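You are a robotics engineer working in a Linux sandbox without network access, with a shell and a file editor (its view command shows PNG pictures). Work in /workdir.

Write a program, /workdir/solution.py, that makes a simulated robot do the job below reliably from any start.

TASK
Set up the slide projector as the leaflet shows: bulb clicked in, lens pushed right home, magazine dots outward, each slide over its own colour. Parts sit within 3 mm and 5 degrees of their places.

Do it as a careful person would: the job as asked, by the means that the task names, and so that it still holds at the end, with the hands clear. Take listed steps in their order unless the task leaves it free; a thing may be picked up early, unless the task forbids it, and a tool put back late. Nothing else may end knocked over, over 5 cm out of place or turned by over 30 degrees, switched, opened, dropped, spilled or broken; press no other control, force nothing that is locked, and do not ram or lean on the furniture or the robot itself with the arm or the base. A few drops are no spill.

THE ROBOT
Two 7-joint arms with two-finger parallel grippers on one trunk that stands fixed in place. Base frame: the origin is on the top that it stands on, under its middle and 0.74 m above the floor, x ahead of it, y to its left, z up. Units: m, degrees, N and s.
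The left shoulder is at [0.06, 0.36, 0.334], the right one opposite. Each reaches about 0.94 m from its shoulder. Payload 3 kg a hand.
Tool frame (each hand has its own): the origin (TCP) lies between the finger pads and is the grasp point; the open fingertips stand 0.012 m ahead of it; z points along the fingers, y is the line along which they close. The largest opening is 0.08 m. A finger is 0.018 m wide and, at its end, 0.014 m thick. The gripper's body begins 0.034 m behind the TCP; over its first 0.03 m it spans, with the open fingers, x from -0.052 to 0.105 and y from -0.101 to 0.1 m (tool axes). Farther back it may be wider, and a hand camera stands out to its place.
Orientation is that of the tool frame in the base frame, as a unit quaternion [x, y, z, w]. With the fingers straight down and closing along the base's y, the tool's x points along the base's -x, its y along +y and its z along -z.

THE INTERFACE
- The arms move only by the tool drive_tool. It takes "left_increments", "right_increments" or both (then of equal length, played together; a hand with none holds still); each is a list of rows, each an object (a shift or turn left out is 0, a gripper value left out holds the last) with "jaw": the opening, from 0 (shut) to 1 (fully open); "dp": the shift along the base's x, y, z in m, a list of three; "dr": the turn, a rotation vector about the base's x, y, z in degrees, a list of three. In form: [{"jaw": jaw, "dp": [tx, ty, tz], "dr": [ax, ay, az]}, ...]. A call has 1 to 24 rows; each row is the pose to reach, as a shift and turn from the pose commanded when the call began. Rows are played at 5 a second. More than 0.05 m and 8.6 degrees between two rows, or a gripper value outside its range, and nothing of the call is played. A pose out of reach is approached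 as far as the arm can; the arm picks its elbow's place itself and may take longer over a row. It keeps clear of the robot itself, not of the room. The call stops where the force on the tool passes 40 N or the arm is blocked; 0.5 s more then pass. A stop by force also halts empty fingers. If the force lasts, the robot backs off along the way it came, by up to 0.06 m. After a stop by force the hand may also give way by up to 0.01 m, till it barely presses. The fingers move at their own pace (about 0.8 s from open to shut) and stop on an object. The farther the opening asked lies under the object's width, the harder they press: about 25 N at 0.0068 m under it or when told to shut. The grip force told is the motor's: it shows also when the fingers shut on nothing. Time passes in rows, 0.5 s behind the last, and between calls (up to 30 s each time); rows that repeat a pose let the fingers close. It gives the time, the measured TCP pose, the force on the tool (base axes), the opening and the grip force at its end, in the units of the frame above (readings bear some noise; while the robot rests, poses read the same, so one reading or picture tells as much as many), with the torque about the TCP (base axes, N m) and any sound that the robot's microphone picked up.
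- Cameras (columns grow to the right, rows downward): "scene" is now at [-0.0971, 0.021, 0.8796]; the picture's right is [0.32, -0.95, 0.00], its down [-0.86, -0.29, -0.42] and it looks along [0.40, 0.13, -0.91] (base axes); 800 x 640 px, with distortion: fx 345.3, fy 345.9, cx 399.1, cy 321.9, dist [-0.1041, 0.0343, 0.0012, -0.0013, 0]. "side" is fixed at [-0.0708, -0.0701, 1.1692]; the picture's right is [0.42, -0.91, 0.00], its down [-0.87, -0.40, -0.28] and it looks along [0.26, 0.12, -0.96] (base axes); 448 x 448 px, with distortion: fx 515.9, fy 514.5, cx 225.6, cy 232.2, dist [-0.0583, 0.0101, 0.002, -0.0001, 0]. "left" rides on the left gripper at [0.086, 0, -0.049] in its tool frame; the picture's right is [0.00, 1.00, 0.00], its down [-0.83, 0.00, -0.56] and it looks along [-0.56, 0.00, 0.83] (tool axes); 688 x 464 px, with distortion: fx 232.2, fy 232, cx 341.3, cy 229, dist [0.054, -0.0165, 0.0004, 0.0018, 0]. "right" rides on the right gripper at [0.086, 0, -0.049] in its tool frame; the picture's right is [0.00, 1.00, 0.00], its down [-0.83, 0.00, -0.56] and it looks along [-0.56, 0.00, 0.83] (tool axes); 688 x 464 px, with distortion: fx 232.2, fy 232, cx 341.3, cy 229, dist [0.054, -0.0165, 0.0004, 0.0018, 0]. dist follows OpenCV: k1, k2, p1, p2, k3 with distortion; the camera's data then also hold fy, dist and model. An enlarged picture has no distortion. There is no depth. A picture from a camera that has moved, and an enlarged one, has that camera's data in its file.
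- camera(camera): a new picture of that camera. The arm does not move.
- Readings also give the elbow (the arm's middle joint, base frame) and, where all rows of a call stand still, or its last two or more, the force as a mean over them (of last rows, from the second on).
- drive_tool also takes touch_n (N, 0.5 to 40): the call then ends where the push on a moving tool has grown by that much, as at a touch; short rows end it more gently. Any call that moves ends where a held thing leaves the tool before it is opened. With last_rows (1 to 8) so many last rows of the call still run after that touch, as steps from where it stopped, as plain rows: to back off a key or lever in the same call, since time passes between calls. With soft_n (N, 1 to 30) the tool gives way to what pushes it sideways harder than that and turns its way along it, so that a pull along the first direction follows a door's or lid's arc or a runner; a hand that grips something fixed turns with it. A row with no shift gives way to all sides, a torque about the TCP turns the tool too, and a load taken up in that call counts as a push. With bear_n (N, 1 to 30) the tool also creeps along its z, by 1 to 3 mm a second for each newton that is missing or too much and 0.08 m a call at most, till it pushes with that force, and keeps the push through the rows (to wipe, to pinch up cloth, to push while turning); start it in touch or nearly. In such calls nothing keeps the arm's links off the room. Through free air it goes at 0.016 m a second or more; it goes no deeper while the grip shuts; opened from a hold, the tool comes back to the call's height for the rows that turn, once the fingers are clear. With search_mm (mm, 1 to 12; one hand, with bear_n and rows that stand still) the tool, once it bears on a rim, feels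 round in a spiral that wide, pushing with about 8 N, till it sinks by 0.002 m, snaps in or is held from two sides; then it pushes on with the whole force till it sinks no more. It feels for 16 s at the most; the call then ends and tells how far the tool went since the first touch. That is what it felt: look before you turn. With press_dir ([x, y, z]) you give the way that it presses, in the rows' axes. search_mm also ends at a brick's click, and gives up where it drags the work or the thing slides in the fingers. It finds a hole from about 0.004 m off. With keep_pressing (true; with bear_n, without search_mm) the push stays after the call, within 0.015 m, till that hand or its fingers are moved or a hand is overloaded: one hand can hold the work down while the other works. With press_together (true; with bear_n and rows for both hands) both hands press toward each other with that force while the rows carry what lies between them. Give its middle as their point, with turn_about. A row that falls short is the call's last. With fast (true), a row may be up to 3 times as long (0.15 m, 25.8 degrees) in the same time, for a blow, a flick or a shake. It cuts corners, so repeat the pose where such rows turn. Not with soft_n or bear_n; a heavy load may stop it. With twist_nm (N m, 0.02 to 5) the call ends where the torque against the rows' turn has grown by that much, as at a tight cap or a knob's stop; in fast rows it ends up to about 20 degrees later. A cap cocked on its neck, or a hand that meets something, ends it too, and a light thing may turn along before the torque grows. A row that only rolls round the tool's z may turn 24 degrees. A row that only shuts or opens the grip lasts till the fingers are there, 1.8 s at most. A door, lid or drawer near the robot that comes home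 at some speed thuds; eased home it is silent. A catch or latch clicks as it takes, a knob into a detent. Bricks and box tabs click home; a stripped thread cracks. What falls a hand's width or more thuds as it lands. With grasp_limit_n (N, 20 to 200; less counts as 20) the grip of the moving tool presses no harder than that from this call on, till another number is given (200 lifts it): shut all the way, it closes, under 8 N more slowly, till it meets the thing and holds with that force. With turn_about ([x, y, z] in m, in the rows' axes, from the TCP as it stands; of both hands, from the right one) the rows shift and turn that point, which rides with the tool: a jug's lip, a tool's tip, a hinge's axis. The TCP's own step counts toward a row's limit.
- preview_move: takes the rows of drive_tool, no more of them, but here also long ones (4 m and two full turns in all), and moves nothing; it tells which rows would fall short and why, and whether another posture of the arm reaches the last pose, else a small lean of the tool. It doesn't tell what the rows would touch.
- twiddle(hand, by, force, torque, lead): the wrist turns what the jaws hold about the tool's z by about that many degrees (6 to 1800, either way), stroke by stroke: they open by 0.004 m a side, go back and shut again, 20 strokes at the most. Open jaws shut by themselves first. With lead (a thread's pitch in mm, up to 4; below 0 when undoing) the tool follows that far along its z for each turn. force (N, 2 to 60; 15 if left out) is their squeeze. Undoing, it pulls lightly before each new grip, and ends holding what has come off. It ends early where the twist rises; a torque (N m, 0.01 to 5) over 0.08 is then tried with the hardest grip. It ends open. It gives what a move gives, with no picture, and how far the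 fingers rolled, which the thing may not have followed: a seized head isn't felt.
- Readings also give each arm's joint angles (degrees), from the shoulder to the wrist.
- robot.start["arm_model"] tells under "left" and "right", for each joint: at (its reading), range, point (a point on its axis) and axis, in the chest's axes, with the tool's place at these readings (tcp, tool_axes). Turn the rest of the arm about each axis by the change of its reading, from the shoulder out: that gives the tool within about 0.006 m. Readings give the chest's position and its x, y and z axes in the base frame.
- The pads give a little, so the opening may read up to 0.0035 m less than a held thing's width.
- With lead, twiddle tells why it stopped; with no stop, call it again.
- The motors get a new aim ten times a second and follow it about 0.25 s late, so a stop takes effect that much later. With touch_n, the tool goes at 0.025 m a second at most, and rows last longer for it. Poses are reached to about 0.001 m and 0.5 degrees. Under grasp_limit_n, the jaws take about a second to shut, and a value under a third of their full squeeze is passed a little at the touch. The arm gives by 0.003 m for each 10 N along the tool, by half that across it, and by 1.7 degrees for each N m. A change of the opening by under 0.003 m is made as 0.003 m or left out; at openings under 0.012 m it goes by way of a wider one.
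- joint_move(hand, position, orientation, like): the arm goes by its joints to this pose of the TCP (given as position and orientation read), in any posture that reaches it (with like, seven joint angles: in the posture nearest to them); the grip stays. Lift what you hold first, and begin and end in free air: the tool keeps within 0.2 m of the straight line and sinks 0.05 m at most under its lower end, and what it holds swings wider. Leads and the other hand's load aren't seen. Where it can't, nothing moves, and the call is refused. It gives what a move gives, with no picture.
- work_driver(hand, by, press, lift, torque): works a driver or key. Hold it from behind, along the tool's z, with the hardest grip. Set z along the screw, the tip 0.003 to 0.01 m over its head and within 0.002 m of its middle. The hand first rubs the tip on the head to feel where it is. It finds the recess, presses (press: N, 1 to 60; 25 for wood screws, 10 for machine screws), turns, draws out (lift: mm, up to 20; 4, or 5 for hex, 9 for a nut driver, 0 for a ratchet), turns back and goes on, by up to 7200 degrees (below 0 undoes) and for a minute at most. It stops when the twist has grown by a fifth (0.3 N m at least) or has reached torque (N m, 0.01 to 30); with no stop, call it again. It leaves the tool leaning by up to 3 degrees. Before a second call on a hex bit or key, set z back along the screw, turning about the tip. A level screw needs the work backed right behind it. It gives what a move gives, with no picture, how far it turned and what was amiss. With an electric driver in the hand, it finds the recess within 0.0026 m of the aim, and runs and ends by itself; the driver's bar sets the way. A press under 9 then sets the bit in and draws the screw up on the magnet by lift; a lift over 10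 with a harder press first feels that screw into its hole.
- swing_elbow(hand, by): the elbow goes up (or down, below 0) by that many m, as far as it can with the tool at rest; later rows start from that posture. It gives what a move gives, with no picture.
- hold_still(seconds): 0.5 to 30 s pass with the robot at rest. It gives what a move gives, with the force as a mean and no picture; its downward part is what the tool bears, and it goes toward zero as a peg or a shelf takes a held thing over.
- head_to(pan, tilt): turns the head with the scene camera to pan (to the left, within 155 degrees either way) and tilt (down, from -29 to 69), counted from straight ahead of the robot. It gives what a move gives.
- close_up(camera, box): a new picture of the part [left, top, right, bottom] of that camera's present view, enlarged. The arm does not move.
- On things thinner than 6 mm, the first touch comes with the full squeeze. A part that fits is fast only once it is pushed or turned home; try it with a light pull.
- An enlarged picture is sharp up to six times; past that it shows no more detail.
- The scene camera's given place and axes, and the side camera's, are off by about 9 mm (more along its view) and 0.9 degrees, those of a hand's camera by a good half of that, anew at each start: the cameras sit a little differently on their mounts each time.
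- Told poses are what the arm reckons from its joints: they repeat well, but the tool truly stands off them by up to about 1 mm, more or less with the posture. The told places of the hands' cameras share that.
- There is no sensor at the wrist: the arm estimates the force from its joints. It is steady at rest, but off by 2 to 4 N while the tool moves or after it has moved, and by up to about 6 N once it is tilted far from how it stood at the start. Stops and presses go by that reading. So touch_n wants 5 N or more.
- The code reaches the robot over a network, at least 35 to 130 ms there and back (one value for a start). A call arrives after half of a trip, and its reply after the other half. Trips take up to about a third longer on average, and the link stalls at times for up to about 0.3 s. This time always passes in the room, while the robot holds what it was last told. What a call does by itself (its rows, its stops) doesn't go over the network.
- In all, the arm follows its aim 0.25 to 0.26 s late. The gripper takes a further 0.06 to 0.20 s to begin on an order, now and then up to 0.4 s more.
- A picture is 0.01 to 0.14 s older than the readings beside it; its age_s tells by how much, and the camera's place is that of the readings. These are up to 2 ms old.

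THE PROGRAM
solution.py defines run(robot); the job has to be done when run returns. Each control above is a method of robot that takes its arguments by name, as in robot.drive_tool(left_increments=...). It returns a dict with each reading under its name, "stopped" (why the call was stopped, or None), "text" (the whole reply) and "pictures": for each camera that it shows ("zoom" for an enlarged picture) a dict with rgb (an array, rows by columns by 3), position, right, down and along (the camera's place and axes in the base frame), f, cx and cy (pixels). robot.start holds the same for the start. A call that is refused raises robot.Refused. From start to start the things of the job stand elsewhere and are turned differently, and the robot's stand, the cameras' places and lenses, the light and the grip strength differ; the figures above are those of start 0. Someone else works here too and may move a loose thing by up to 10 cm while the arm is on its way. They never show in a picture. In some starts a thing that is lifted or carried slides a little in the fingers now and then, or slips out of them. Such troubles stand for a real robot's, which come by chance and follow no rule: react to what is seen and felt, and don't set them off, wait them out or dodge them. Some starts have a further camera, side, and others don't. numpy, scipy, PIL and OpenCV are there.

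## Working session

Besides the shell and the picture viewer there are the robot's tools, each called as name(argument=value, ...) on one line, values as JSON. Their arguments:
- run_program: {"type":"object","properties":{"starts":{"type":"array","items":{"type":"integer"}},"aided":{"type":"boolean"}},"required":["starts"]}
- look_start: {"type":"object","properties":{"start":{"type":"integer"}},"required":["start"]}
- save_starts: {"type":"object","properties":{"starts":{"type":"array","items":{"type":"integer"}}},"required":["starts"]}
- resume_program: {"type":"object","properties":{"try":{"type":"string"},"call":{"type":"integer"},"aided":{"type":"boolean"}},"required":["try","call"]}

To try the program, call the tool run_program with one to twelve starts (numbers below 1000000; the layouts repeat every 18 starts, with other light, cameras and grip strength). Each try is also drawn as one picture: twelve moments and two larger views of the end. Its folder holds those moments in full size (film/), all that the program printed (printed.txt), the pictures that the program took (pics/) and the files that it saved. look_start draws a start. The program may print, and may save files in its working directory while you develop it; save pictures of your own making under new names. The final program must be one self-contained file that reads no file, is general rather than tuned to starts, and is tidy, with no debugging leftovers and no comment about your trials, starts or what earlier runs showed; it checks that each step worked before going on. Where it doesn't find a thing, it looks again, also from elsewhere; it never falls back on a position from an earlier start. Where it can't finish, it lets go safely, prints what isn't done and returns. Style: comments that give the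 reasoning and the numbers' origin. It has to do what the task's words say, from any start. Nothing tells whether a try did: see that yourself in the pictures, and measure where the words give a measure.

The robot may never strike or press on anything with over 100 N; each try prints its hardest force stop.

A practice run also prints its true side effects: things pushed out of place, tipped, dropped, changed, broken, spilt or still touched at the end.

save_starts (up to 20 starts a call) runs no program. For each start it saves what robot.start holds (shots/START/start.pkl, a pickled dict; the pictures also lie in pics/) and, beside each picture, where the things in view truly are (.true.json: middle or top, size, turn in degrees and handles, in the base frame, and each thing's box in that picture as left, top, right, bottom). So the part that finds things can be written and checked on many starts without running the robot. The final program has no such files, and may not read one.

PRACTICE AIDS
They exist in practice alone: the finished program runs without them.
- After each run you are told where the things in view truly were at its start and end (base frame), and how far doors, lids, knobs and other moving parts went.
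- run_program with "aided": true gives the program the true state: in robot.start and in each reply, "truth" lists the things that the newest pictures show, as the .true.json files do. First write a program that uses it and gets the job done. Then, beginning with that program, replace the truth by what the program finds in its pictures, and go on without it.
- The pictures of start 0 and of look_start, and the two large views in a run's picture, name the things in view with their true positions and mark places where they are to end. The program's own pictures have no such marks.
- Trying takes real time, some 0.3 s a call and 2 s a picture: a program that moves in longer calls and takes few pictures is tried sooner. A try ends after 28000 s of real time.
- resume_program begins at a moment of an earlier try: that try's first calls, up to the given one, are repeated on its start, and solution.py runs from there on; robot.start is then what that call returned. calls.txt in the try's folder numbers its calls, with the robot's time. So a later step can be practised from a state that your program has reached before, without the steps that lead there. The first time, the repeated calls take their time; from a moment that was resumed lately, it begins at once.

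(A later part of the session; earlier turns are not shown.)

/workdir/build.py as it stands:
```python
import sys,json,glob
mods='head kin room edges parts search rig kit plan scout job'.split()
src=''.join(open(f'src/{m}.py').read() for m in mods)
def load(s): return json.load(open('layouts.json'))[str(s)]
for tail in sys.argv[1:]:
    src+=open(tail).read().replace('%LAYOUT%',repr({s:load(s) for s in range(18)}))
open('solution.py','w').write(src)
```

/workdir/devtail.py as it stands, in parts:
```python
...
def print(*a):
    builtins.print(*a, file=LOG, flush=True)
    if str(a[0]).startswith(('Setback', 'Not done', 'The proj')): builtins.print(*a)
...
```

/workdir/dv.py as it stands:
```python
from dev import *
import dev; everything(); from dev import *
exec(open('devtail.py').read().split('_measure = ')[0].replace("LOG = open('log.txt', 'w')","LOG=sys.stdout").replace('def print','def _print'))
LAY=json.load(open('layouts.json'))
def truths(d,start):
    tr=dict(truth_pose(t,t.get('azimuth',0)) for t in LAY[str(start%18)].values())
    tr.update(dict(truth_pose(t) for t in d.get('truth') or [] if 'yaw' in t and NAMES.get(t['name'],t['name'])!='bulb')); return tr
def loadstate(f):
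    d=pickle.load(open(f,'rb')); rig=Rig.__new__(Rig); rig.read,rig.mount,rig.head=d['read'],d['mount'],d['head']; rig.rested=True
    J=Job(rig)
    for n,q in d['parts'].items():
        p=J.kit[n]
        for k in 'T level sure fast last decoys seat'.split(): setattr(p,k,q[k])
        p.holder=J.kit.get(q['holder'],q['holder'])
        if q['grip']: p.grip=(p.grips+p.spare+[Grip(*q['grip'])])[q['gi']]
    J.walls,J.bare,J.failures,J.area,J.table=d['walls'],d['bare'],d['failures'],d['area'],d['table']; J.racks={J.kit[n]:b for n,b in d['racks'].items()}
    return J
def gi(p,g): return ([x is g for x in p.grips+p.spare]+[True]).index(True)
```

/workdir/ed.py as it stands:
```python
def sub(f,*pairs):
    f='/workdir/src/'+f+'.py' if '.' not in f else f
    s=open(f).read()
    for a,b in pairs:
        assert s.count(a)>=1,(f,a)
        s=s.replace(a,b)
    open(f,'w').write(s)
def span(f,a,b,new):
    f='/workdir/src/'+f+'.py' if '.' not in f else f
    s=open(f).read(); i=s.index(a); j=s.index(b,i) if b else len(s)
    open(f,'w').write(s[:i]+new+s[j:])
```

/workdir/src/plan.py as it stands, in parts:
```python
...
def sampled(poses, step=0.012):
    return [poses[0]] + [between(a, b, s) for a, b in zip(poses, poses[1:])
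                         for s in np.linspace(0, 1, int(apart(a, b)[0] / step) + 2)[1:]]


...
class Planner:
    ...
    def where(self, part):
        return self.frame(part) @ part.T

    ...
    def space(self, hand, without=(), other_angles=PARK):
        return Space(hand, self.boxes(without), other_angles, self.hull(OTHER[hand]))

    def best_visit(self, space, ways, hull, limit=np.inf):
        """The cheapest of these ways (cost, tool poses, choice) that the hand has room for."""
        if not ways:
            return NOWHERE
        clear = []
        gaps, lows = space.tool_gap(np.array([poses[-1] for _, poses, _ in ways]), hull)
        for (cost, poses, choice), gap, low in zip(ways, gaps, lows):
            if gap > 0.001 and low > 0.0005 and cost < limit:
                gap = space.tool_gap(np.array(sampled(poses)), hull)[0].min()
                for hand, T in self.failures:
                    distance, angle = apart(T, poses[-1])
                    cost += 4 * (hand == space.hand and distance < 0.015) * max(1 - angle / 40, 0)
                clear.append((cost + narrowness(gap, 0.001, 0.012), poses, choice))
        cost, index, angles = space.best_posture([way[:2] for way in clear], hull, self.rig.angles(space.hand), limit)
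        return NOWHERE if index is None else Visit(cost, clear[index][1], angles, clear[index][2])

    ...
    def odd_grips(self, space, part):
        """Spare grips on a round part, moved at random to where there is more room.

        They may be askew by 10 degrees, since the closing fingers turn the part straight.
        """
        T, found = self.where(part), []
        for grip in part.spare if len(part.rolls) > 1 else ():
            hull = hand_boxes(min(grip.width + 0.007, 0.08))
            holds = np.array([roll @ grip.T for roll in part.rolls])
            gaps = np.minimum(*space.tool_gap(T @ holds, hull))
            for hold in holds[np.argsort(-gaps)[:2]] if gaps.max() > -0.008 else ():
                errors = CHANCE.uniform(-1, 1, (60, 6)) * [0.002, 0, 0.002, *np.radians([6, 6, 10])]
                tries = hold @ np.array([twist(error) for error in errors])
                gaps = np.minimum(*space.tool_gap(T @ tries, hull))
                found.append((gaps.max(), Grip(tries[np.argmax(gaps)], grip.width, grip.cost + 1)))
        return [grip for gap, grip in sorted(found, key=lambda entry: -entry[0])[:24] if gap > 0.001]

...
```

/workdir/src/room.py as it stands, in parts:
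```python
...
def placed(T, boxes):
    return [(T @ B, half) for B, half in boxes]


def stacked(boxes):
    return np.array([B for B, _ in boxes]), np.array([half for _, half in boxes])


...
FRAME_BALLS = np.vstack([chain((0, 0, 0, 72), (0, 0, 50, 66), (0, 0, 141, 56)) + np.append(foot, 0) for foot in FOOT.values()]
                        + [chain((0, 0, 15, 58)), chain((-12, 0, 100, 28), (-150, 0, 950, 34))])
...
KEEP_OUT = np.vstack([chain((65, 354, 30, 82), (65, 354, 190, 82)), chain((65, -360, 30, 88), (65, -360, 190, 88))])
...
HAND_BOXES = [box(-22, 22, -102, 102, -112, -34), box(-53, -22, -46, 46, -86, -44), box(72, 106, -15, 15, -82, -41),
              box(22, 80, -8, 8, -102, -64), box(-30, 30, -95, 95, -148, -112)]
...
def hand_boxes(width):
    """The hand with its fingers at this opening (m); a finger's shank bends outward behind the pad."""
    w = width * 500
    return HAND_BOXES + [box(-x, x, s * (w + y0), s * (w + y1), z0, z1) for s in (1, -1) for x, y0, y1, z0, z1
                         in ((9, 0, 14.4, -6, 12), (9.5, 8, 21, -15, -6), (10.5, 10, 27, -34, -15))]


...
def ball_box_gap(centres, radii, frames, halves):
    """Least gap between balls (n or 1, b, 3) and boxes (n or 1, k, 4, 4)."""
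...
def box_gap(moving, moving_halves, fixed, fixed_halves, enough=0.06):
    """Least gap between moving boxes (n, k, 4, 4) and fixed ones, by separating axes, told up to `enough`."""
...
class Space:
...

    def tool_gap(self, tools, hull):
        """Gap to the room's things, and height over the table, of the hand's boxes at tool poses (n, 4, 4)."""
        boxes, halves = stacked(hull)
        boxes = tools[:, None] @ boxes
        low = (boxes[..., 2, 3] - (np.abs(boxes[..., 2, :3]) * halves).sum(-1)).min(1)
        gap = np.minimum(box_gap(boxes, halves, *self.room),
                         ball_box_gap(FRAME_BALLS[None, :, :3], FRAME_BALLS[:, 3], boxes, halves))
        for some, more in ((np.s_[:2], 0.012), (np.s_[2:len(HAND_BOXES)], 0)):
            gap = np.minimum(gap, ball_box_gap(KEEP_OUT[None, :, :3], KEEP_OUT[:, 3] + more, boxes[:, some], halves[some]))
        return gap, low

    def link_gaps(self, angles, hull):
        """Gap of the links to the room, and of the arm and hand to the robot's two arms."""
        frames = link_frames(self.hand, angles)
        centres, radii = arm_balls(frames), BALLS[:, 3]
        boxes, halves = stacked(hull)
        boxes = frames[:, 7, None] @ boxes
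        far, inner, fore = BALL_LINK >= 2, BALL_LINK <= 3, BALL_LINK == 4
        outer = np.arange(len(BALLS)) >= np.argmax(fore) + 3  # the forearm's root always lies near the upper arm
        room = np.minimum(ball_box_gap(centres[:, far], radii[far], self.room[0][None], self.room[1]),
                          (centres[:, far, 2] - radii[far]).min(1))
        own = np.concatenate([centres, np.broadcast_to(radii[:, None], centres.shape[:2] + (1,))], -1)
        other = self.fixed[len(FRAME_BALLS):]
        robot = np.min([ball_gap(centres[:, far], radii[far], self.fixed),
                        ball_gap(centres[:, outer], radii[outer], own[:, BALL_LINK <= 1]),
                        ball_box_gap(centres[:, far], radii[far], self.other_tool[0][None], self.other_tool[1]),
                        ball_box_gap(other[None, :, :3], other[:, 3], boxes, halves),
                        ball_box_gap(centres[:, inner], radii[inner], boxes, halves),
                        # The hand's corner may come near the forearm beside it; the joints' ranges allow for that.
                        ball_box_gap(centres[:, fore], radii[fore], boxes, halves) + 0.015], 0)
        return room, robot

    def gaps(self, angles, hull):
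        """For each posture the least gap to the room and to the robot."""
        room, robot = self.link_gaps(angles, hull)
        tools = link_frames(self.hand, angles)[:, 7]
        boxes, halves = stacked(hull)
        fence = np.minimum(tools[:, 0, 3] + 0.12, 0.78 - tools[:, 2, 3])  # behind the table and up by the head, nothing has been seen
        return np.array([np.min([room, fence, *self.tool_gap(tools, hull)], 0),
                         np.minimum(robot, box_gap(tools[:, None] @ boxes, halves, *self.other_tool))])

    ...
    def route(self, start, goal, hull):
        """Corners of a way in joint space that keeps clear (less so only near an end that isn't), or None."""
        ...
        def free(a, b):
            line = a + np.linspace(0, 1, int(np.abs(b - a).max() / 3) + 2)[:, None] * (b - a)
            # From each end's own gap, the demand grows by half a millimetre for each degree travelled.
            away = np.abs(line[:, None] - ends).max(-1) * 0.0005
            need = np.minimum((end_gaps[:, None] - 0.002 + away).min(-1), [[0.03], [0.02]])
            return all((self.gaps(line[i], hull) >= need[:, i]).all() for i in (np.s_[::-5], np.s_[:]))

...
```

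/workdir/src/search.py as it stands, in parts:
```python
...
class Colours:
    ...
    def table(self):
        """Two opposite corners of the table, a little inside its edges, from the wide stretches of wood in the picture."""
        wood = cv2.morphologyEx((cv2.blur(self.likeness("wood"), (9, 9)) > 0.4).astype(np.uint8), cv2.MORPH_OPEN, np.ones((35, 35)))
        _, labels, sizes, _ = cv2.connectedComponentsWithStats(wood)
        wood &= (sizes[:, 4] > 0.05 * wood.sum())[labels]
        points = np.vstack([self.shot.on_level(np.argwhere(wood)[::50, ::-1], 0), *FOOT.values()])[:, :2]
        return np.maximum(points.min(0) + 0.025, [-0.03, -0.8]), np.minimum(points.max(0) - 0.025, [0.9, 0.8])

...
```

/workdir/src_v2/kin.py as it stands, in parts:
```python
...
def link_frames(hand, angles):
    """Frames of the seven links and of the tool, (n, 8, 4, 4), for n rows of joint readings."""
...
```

resume_program(try="033_start54", call=79)

```text
start 54: the program ran to its end; ended at 126 s after 2 calls; force stops 2, the hardest at 40 N; side effects: none; picture: runs/040_start54/film.png
truly, at the start (base frame, m): slide projector middle [0.215, 0.152, 0.059], turned -6.0 degrees; condenser lens middle [0.21, 0.4, 0.03], turned -82.0 degrees; heat filter middle [0.216, 0.356, 0.03], turned -82.0 degrees; lamp house cover middle [0.343, 0.424, 0.048], turned -12.0 degrees; projection lens middle [0.347, -0.053, 0.028], turned -145.0 degrees; slide magazine middle [0.382, -0.212, 0.014], turned 105.0 degrees; red slide middle [0.189, -0.155, 0.029], turned -62.0 degrees; white slide middle [0.138, -0.06, 0.029], turned -62.0 degrees; blue slide middle [0.206, -0.187, 0.029], turned -62.0 degrees; yellow slide middle [0.155, -0.092, 0.029], turned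 -62.0 degrees; green slide middle [0.172, -0.124, 0.029], turned -62.0 degrees; projector bulb middle [0.315, 0.535, 0.014], turned 85.0 degrees; lamp block middle [0.21, 0.495, 0.01], turned -90.0 degrees; glass rack middle [0.213, 0.378, 0.01], turned -82.0 degrees
truly, at the end (base frame, m): slide projector middle [0.297, 0.213, 0.059], turned 10.0 degrees; condenser lens middle [0.21, 0.4, 0.03], turned -82.0 degrees; heat filter middle [0.216, 0.356, 0.03], turned -82.0 degrees; lamp house cover middle [0.343, 0.424, 0.048], turned -12.0 degrees; projection lens middle [0.347, -0.053, 0.028], turned -145.0 degrees; slide magazine middle [0.382, -0.212, 0.014], turned 105.0 degrees; red slide middle [0.189, -0.155, 0.029], turned -62.0 degrees; white slide middle [0.138, -0.06, 0.029], turned -62.0 degrees; blue slide middle [0.206, -0.187, 0.029], turned -62.0 degrees; yellow slide middle [0.155, -0.092, 0.029], turned -62.0 degrees; green slide middle [0.172, -0.124, 0.029], turned -62.0 degrees; projector bulb middle [0.199, 0.239, 0.088], turned -40.0 degrees; glass rack middle [0.213, 0.378, 0.01], turned -82.0 degrees; lens cradle middle [0.368, -0.039, 0.008], turned -63.0 degrees; lamp block middle [0.21, 0.495, 0.01], turned -90.0 degrees; leaflet middle [0.595, 0.054, 0.133], turned -89.0 degrees
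[ 23.9  31.   60.4 142.5 -29.2  95.4  15.1] [0.112 0.132 0.126] 123.8
[ 10.9  22.6  50.5 144.1 -24.1  87.6   8.5] [0.199 0.166 0.117] 125.0 [-0.1, 66.0]
stops so far: 1, the hardest at 40 N
stopped (left hand): the force on the tool passed its limit at 40 N (the readings are from after the stop); the commanded pose is now the measured one
[  1.2  14.5  41.3 145.8 -19.4  80.2   2.5] [0.267 0.213 0.118] 126.3 [-0.1, 66.0]
stops so far: 2, the hardest at 40 N
stopped (left hand): the force on the tool passed its limit at 40 N (the readings are from after the stop); the commanded pose is now the measured one
[[0.112, 0.132, 0.126], [0.155, 0.146, 0.12], [0.197, 0.166, 0.117], [0.237, 0.192, 0.116], [0.276, 0.223, 0.118], [0.31, 0.262, 0.123], [0.34, 0.307, 0.132], [0.363, 0.358, 0.144], [0.377, 0.415, 0.159]]
```

```bash
cd /workdir && cat > solution.py <<'E'
def run(robot):
    print(robot.start['left_joint angles'], robot.start['left_position'], robot.start['left_width'], robot.start['text'][-300:])
E
```

```text
(no output)
```

resume_program(try="033_start54", call=80)

```text
start 54: the program ran to its end; ended at 126 s after 0 calls; force stops 0; side effects: none; picture: runs/041_start54/film.png
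truly, at the start (base frame, m): slide projector middle [0.215, 0.152, 0.059], turned -6.0 degrees; condenser lens middle [0.21, 0.4, 0.03], turned -82.0 degrees; heat filter middle [0.216, 0.356, 0.03], turned -82.0 degrees; lamp house cover middle [0.343, 0.424, 0.048], turned -12.0 degrees; projection lens middle [0.347, -0.053, 0.028], turned -145.0 degrees; slide magazine middle [0.382, -0.212, 0.014], turned 105.0 degrees; red slide middle [0.189, -0.155, 0.029], turned -62.0 degrees; white slide middle [0.138, -0.06, 0.029], turned -62.0 degrees; blue slide middle [0.206, -0.187, 0.029], turned -62.0 degrees; yellow slide middle [0.155, -0.092, 0.029], turned -62.0 degrees; green slide middle [0.172, -0.124, 0.029], turned -62.0 degrees; projector bulb middle [0.315, 0.535, 0.014], turned 85.0 degrees; lamp block middle [0.21, 0.495, 0.01], turned -90.0 degrees; glass rack middle [0.213, 0.378, 0.01], turned -82.0 degrees
truly, at the end (base frame, m): slide projector middle [0.226, 0.16, 0.059], turned -7.0 degrees; condenser lens middle [0.21, 0.4, 0.03], turned -82.0 degrees; heat filter middle [0.216, 0.356, 0.03], turned -82.0 degrees; lamp house cover middle [0.343, 0.424, 0.048], turned -12.0 degrees; projection lens middle [0.347, -0.053, 0.028], turned -145.0 degrees; slide magazine middle [0.382, -0.212, 0.014], turned 105.0 degrees; red slide middle [0.189, -0.155, 0.029], turned -62.0 degrees; white slide middle [0.138, -0.06, 0.029], turned -62.0 degrees; blue slide middle [0.206, -0.187, 0.029], turned -62.0 degrees; yellow slide middle [0.155, -0.092, 0.029], turned -62.0 degrees; green slide middle [0.172, -0.124, 0.029], turned -62.0 degrees; projector bulb middle [0.139, 0.213, 0.088], turned -56.0 degrees; glass rack middle [0.213, 0.378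, 0.01], turned -82.0 degrees; lamp block middle [0.21, 0.495, 0.01], turned -90.0 degrees; leaflet middle [0.595, 0.054, 0.133], turned -89.0 degrees
[-22.5, -11.8, 17.6, 147.2, -6.3, 72.7, -15.0] [0.3804, 0.4153, 0.2196] 0.0301 , -0.05, -0.14]
right_width: 0.08
right_grip_force: 0.1
right_joint angles: [18.5, -33.4, -60.8, 135.2, -23.3, 64.2, -41.2]
right_elbow: [-0.0501, -0.4732, 0.6199]
chest position: [0.0002, 0.0, 0.334]
chest axes: [[1.0, 0.0002, 0.0], [-0.0002, 1.0, 0.0], [0.0, 0.0, 1.0]]
head pan, tilt: [-0.1, 66.0]
```

```bash
cd /workdir && python3 build.py devtail.py && cat > t55.py <<'E'
from dv import *
J=loadstate('runs/033_start54/s020.pkl')
a=np.array([23.9,31,60.4,142.5,-29.2,95.4,15.1]); b=np.array([-22.5,-11.8,17.6,147.2,-6.3,72.7,-15.0])
line=a+np.linspace(0,1,13)[:,None]*(b-a); sp=J.space('left',[J.kit['cover']]); hull=hand_boxes(0.03)
g=sp.gaps(line,hull); F=link_frames('left',line)[:,7]
P=J.kit['projector']; pb=placed(P.T,P.boxes)+placed(J.where(J.kit['bulb']),J.kit['bulb'].boxes)
B,H=stacked(hull)
for q,T,x,y in zip(line,F,*g):
    G=np.array([[box_gap((T@B[i])[None,None],H[i:i+1],*stacked([p]))[0] for p in pb] for i in range(len(B))]); i,j=np.unravel_index(G.argmin(),G.shape)
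    print((T[:3,3]*1000).round(),T[:3,2].round(2),'room %.0f robot %.0f'%(x*1000,y*1000),'hand box',i,'thing',j,'%.0f'%(G.min()*1000), 'deg',np.abs(q-a).max().round())
E
OMP_NUM_THREADS=1 python3 t55.py
```

```text
[112. 132. 126.] [ 0.19  0.89 -0.42] room -13 robot 30 hand box 1 thing 6 37 deg 0.0
[143. 141. 126.] [ 0.07  0.9  -0.42] room 19 robot 32 hand box 8 thing 14 30 deg 4.0
[174. 153. 127.] [-0.05  0.9  -0.43] room 20 robot 34 hand box 6 thing 3 20 deg 8.0
[204. 167. 130.] [-0.17  0.88 -0.45] room -0 robot 37 hand box 5 thing 3 -0 deg 12.0
[233. 184. 134.] [-0.28  0.83 -0.48] room 2 robot 39 hand box 5 thing 3 2 deg 15.0
[260. 204. 139.] [-0.38  0.77 -0.52] room 6 robot 41 hand box 8 thing 3 6 deg 19.0
[286. 227. 146.] [-0.46  0.69 -0.56] room 12 robot 44 hand box 8 thing 3 12 deg 23.0
[309. 253. 154.] [-0.52  0.6  -0.61] room 32 robot 46 hand box 8 thing 3 32 deg 27.0
[330. 281. 164.] [-0.56  0.5  -0.66] room 57 robot 48 hand box 0 thing 5 57 deg 31.0
[348. 312. 176.] [-0.58  0.4  -0.71] room 60 robot 50 hand box 0 thing 0 60 deg 35.0
[363. 344. 189.] [-0.57  0.3  -0.77] room 60 robot 52 hand box 0 thing 0 60 deg 39.0
[374. 379. 203.] [-0.54  0.2  -0.82] room 60 robot 54 hand box 0 thing 0 60 deg 43.0
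[381. 415. 220.] [-0.49  0.11 -0.87] room 60 robot 56 hand box 0 thing 0 60 deg 46.0
```

```bash
cd /workdir && grep -n "tool_gap\|\.gaps(" src/*.py *.py | grep -v "^solution\|^t[0-9]" | cut -c1-140; cat > e6.py <<'E'
from ed import *
span('room','    def tool_gap(','    def link_gaps(','''    def tool_gaps(self, tools, hull):
        """For the hand's boxes at tool poses (n, 4, 4): the gaps to the room's things, to the robot's stand and to the table."""
        boxes, halves = stacked(hull)
        boxes = tools[:, None] @ boxes
        low = (boxes[..., 2, 3] - (np.abs(boxes[..., 2, :3]) * halves).sum(-1)).min(1)
        stand = ball_box_gap(FRAME_BALLS[None, :, :3], FRAME_BALLS[:, 3], boxes, halves)
        for some, more in ((np.s_[:2], 0.012), (np.s_[2:len(HAND_BOXES)], 0)):
            stand = np.minimum(stand, ball_box_gap(KEEP_OUT[None, :, :3], KEEP_OUT[:, 3] + more, boxes[:, some], halves[some]))
        return np.array([box_gap(boxes, halves, *self.room), stand, low])

''')
sub('room',
('''        """For each posture the least gap to the room and to the robot."""''','''        """For each posture, the gaps of each kind. That to the robot's arms comes last."""'''),
("""        return np.array([np.min([room, fence, *self.tool_gap(tools, hull)], 0),
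""","""        return np.array([room, fence, *self.tool_gaps(tools, hull),
"""),
("""            # From each end's own gap, the demand grows by half a millimetre for each degree travelled.""",
"""            # From each end's own gap of each kind, the demand grows by half a millimetre for each degree travelled."""),
("[[0.03], [0.02]])","[[0.03]] * 5 + [[0.02]])"))
sub('plan',
("""        gaps, lows = space.tool_gap(np.array([poses[-1] for _, poses, _ in ways]), hull)
        for (cost, poses, choice), gap, low in zip(ways, gaps, lows):
            if gap > 0.001 and low > 0.0005 and cost < limit:
                gap = space.tool_gap(np.array(sampled(poses)), hull)[0].min()
""","""        gaps = space.tool_gaps(np.array([poses[-1] for _, poses, _ in ways]), hull)
        for (cost, poses, choice), gap, low in zip(ways, gaps[:2].min(0), gaps[2]):
            if gap > 0.001 and low > 0.0005 and cost < limit:
                gap = space.tool_gaps(np.array(sampled(poses)), hull)[:2].min()
"""),
("np.minimum(*space.tool_gap(T @ holds, hull))","space.tool_gaps(T @ holds, hull).min(0)"),
("np.minimum(*space.tool_gap(T @ tries, hull))","space.tool_gaps(T @ tries, hull).min(0)"))
E
python3 e6.py && python3 build.py devtail.py && cat > t56.py <<'E'
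from dv import *
J=loadstate('runs/033_start54/s020.pkl')
a=np.array([23.9,31,60.4,142.5,-29.2,95.4,15.1]); b=np.array([-25.,-4,20,150,-9,63,-12])
sp=J.space('left',[J.kit['cover']]); hull=hand_boxes(0.03)
for k in range(3):
    t=time.time(); way=sp.route(a,b,hull); print(len(way),time.time()-t)
    line=np.vstack([p+np.linspace(0,1,20)[:,None]*(q-p) for p,q in zip([a]+way,way)]); print((sp.gaps(line,hull).min(1)*1000).round())
E
OMP_NUM_THREADS=1 python3 t56.py; sed -n 1,200p t_plan.py | head -50
```

```text
src/plan.py:83:        gaps, lows = space.tool_gap(np.array([poses[-1] for _, poses, _ in ways]), hull)
src/plan.py:86:                gap = space.tool_gap(np.array(sampled(poses)), hull)[0].min()
src/plan.py:165:            gaps = np.minimum(*space.tool_gap(T @ holds, hull))
src/plan.py:169:                gaps = np.minimum(*space.tool_gap(T @ tries, hull))
src/room.py:128:    def tool_gap(self, tools, hull):
src/room.py:166:        return np.array([np.min([room, fence, *self.tool_gap(tools, hull)], 0),
src/room.py:207:        end_gaps = self.gaps(ends, hull)
src/room.py:214:            return all((self.gaps(line[i], hull) >= need[:, i]).all() for i in (np.s_[::-5], np.s_[:]))
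ex.py:37:            if sp.tool_gap(T[None])[0]<0.025: continue
x2.py:37:            if sp.tool_gap(T[None])[0]<0.025: continue
3 0.0659940242767334
[ 32. 232.  11. -15.  96.  30.]
3 0.050519466400146484
[ 32. 232.  11. -15.  96.  30.]
3 0.05464005470275879
[ 32. 232.  11. -15.  96.  30.]
from dev import *
for f in ('rig','kit','plan'): exec(open(f'/workdir/src/{f}.py').read())
NAMES={'slide projector':'projector','condenser lens':'condenser','lamp house cover':'cover','projection lens':'lens','slide magazine':'magazine','projector bulb':'bulb'}
def truth_pose(t,bulb_yaw=0):
    n=NAMES.get(t['name'],t['name']); c=np.array(t['centre']); T=pose(c)@turn('z',t['yaw'])
    if n=='bulb': return n,pose(c)@turn('z',bulb_yaw)@turn('y',90) if t['tilt']>45 else pose(c)
    if n=='lens': return n,T@turn('y',90)
    if n in('condenser','heat filter') or n.endswith(' slide'): return n,T
    return n,T@shift(z=-t['size'][2]/2)
def load(s): return json.load(open('/workdir/layouts.json'))[str(s%18)]
class FakeRig:
    def __init__(s): s.q={h:PARK for h in OTHER}; s.w={h:.08 for h in OTHER}; s.mount={h:shift(0.086,0,-0.049) for h in OTHER}
    def angles(s,h): return s.q[h]
    def width(s,h): return s.w[h]
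    def tool(s,h): return tool_pose(h,s.q[h])
def gi(p,g): return ([x is g for x in p.grips+p.spare]+[True]).index(True)
def take(P,p,h,g,v): p.holder,p.T,p.grip=h,inv(v.choice[0]),g; P.rig.w[h]=g.width; P.rig.q[h]=follow(h,v.angles,v.poses[-1])[0]
def rest(P,p):
    t=time.time(); v=P.plan_rest(p); P.rig.q[p.holder]=PARK; P.rig.w[p.holder]=.08
    if v.poses is None: return ' NO REST'
    p.holder,p.T=None,v.choice
    return ' => rest %s c %.1f (%.1fs) '%(v.choice[:2,3].round(2),v.cost,time.time()-t)
def simulate(P,p,depth=0):
    t=time.time(); c,h,g,v=P.plan_pick(p)
    if h is None:
        out='BLOCKED %.1fs'%(time.time()-t)
        for o in sorted([o for o in P.steps if o.holder is None and o is not p and not isinstance(o,Plate)],key=lambda o:apart(o.T,p.T)[0])[:2]:
            if depth==0 and P.plan_pick(p,[o])[1]:
                c,h,g,v=P.plan_pick(o,aside=True)
                if h:
                    take(P,o,h,g,v); out+=' move '+o.name+rest(P,o); c,o2=simulate(P,p,1); return 50+c,out+o2
        return 99,out+' NO PICK'
    out='%-5s g%d%s w%.0f pick %.1f tot %.1f (%.1fs)'%(h,gi(p,g),'s'*(gi(p,g)>=len(p.grips)),g.width*1000,v.cost,c,time.time()-t)
    take(P,p,h,g,v)
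    for _ in range(3):
        sv=P.seat_visit(p.holder,p,p.T,p.grip.width) if isinstance(p,Plate) or gi(p,g)<len(p.grips) else NOWHERE
        if not isinstance(p,Plate):
            if sv.cost<=RELAY_COST or depth>1: break
            out+=rest(P,p)
            if p.holder: return 99,out
            return 20+c,out+simulate(P,p,depth+1)[1]
        if sv.cost<9: break
        t=time.time(); c2,g,give,tk=P.plan_handover(p)
        if sv.cost<HANDOVER_COST+c2: break
        if g is None: c=99; out+=' NO HANDOVER'; break
        out+=' -> g%d c %.1f give %.1f take %.1f (%.1fs)'%(gi(p,g),c2,give.cost,tk.cost,time.time()-t)
        P.rig.q[p.holder]=PARK; take(P,p,OTHER[p.holder],g,tk)
    P.rig.q[p.holder]=PARK
    return c,out+' seat %.1f'%sv.cost+(' FLIP' if sv.poses and isinstance(p,Plate) and sv.choice[0,0]<0 else '')
def setup(s):
```

```bash
cd /workdir && ls && wc -l src/*.py solution.py && ls runs | tail -20
```

```text
a.py
az.json
ba.py
build.py
cache
dev.py
devtail.py
dump.py
dv.py
e1.py
e2.py
e3.py
e4.py
e5.py
e6.py
ed.py
ends.pkl
ex.py
feet_med.pkl
footdata.pkl
layouts.json
lg.sh
m.jpg
m_fing.py
m_parts.py
m_proj.pkl
m_proj.py
m_proj2.pkl
m_proj2.py
measure.py
mont.py
mounts.pkl
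o1.txt
o2.txt
old_job.txt
pics
probe.py
rect.py
runs
s1
s2
scene_true.pkl
shots
show.py
solution.py
src
src_v1
src_v2
st5.py
start0
stats.py
summ.py
sv.py
t10.py
t11.py
t12.py
t13.py
t14.py
t15.py
t16.py
t17.py
t18.py
t19.py
t2.py
t20.py
t21.py
t22.py
t23.py
t24.py
t25.py
t26.py
t27.py
t28.py
t29.py
t3.py
t30.py
t31.py
t32.py
t33.py
t34.py
t35.py
t36.py
t37.py
t38.py
t39.py
t4.py
t40.py
t41.py
t42.py
t43.py
t44.py
t45.py
t46.py
t47.py
t48.py
t49.py
t5.py
t50.py
t51.py
t52.py
t52.txt
t53.py
t54.py
t55.py
t56.py
t6.py
t7.py
t8.py
t9.py
t_kin.py
t_plan.py
v
x1.py
x10.py
x2.py
x3.py
x4.py
x5.py
x6.py
x7.py
x8.py
x9.py
   283 src/edges.py
    13 src/head.py
   448 src/job.py
   153 src/kin.py
   151 src/kit.py
   189 src/parts.py
   268 src/plan.py
   170 src/rig.py
   272 src/room.py
   382 src/scout.py
   133 src/search.py
  2588 solution.py
  5050 total
032_start6
033_start107
033_start54
033_start57
033_start6
033_start75
033_start88
034_start109
034_start130
034_start149
034_start170
034_start54
034_start57
035_start54
036_start54
037_start54
038_start54
039_start54
040_start54
041_start54
```

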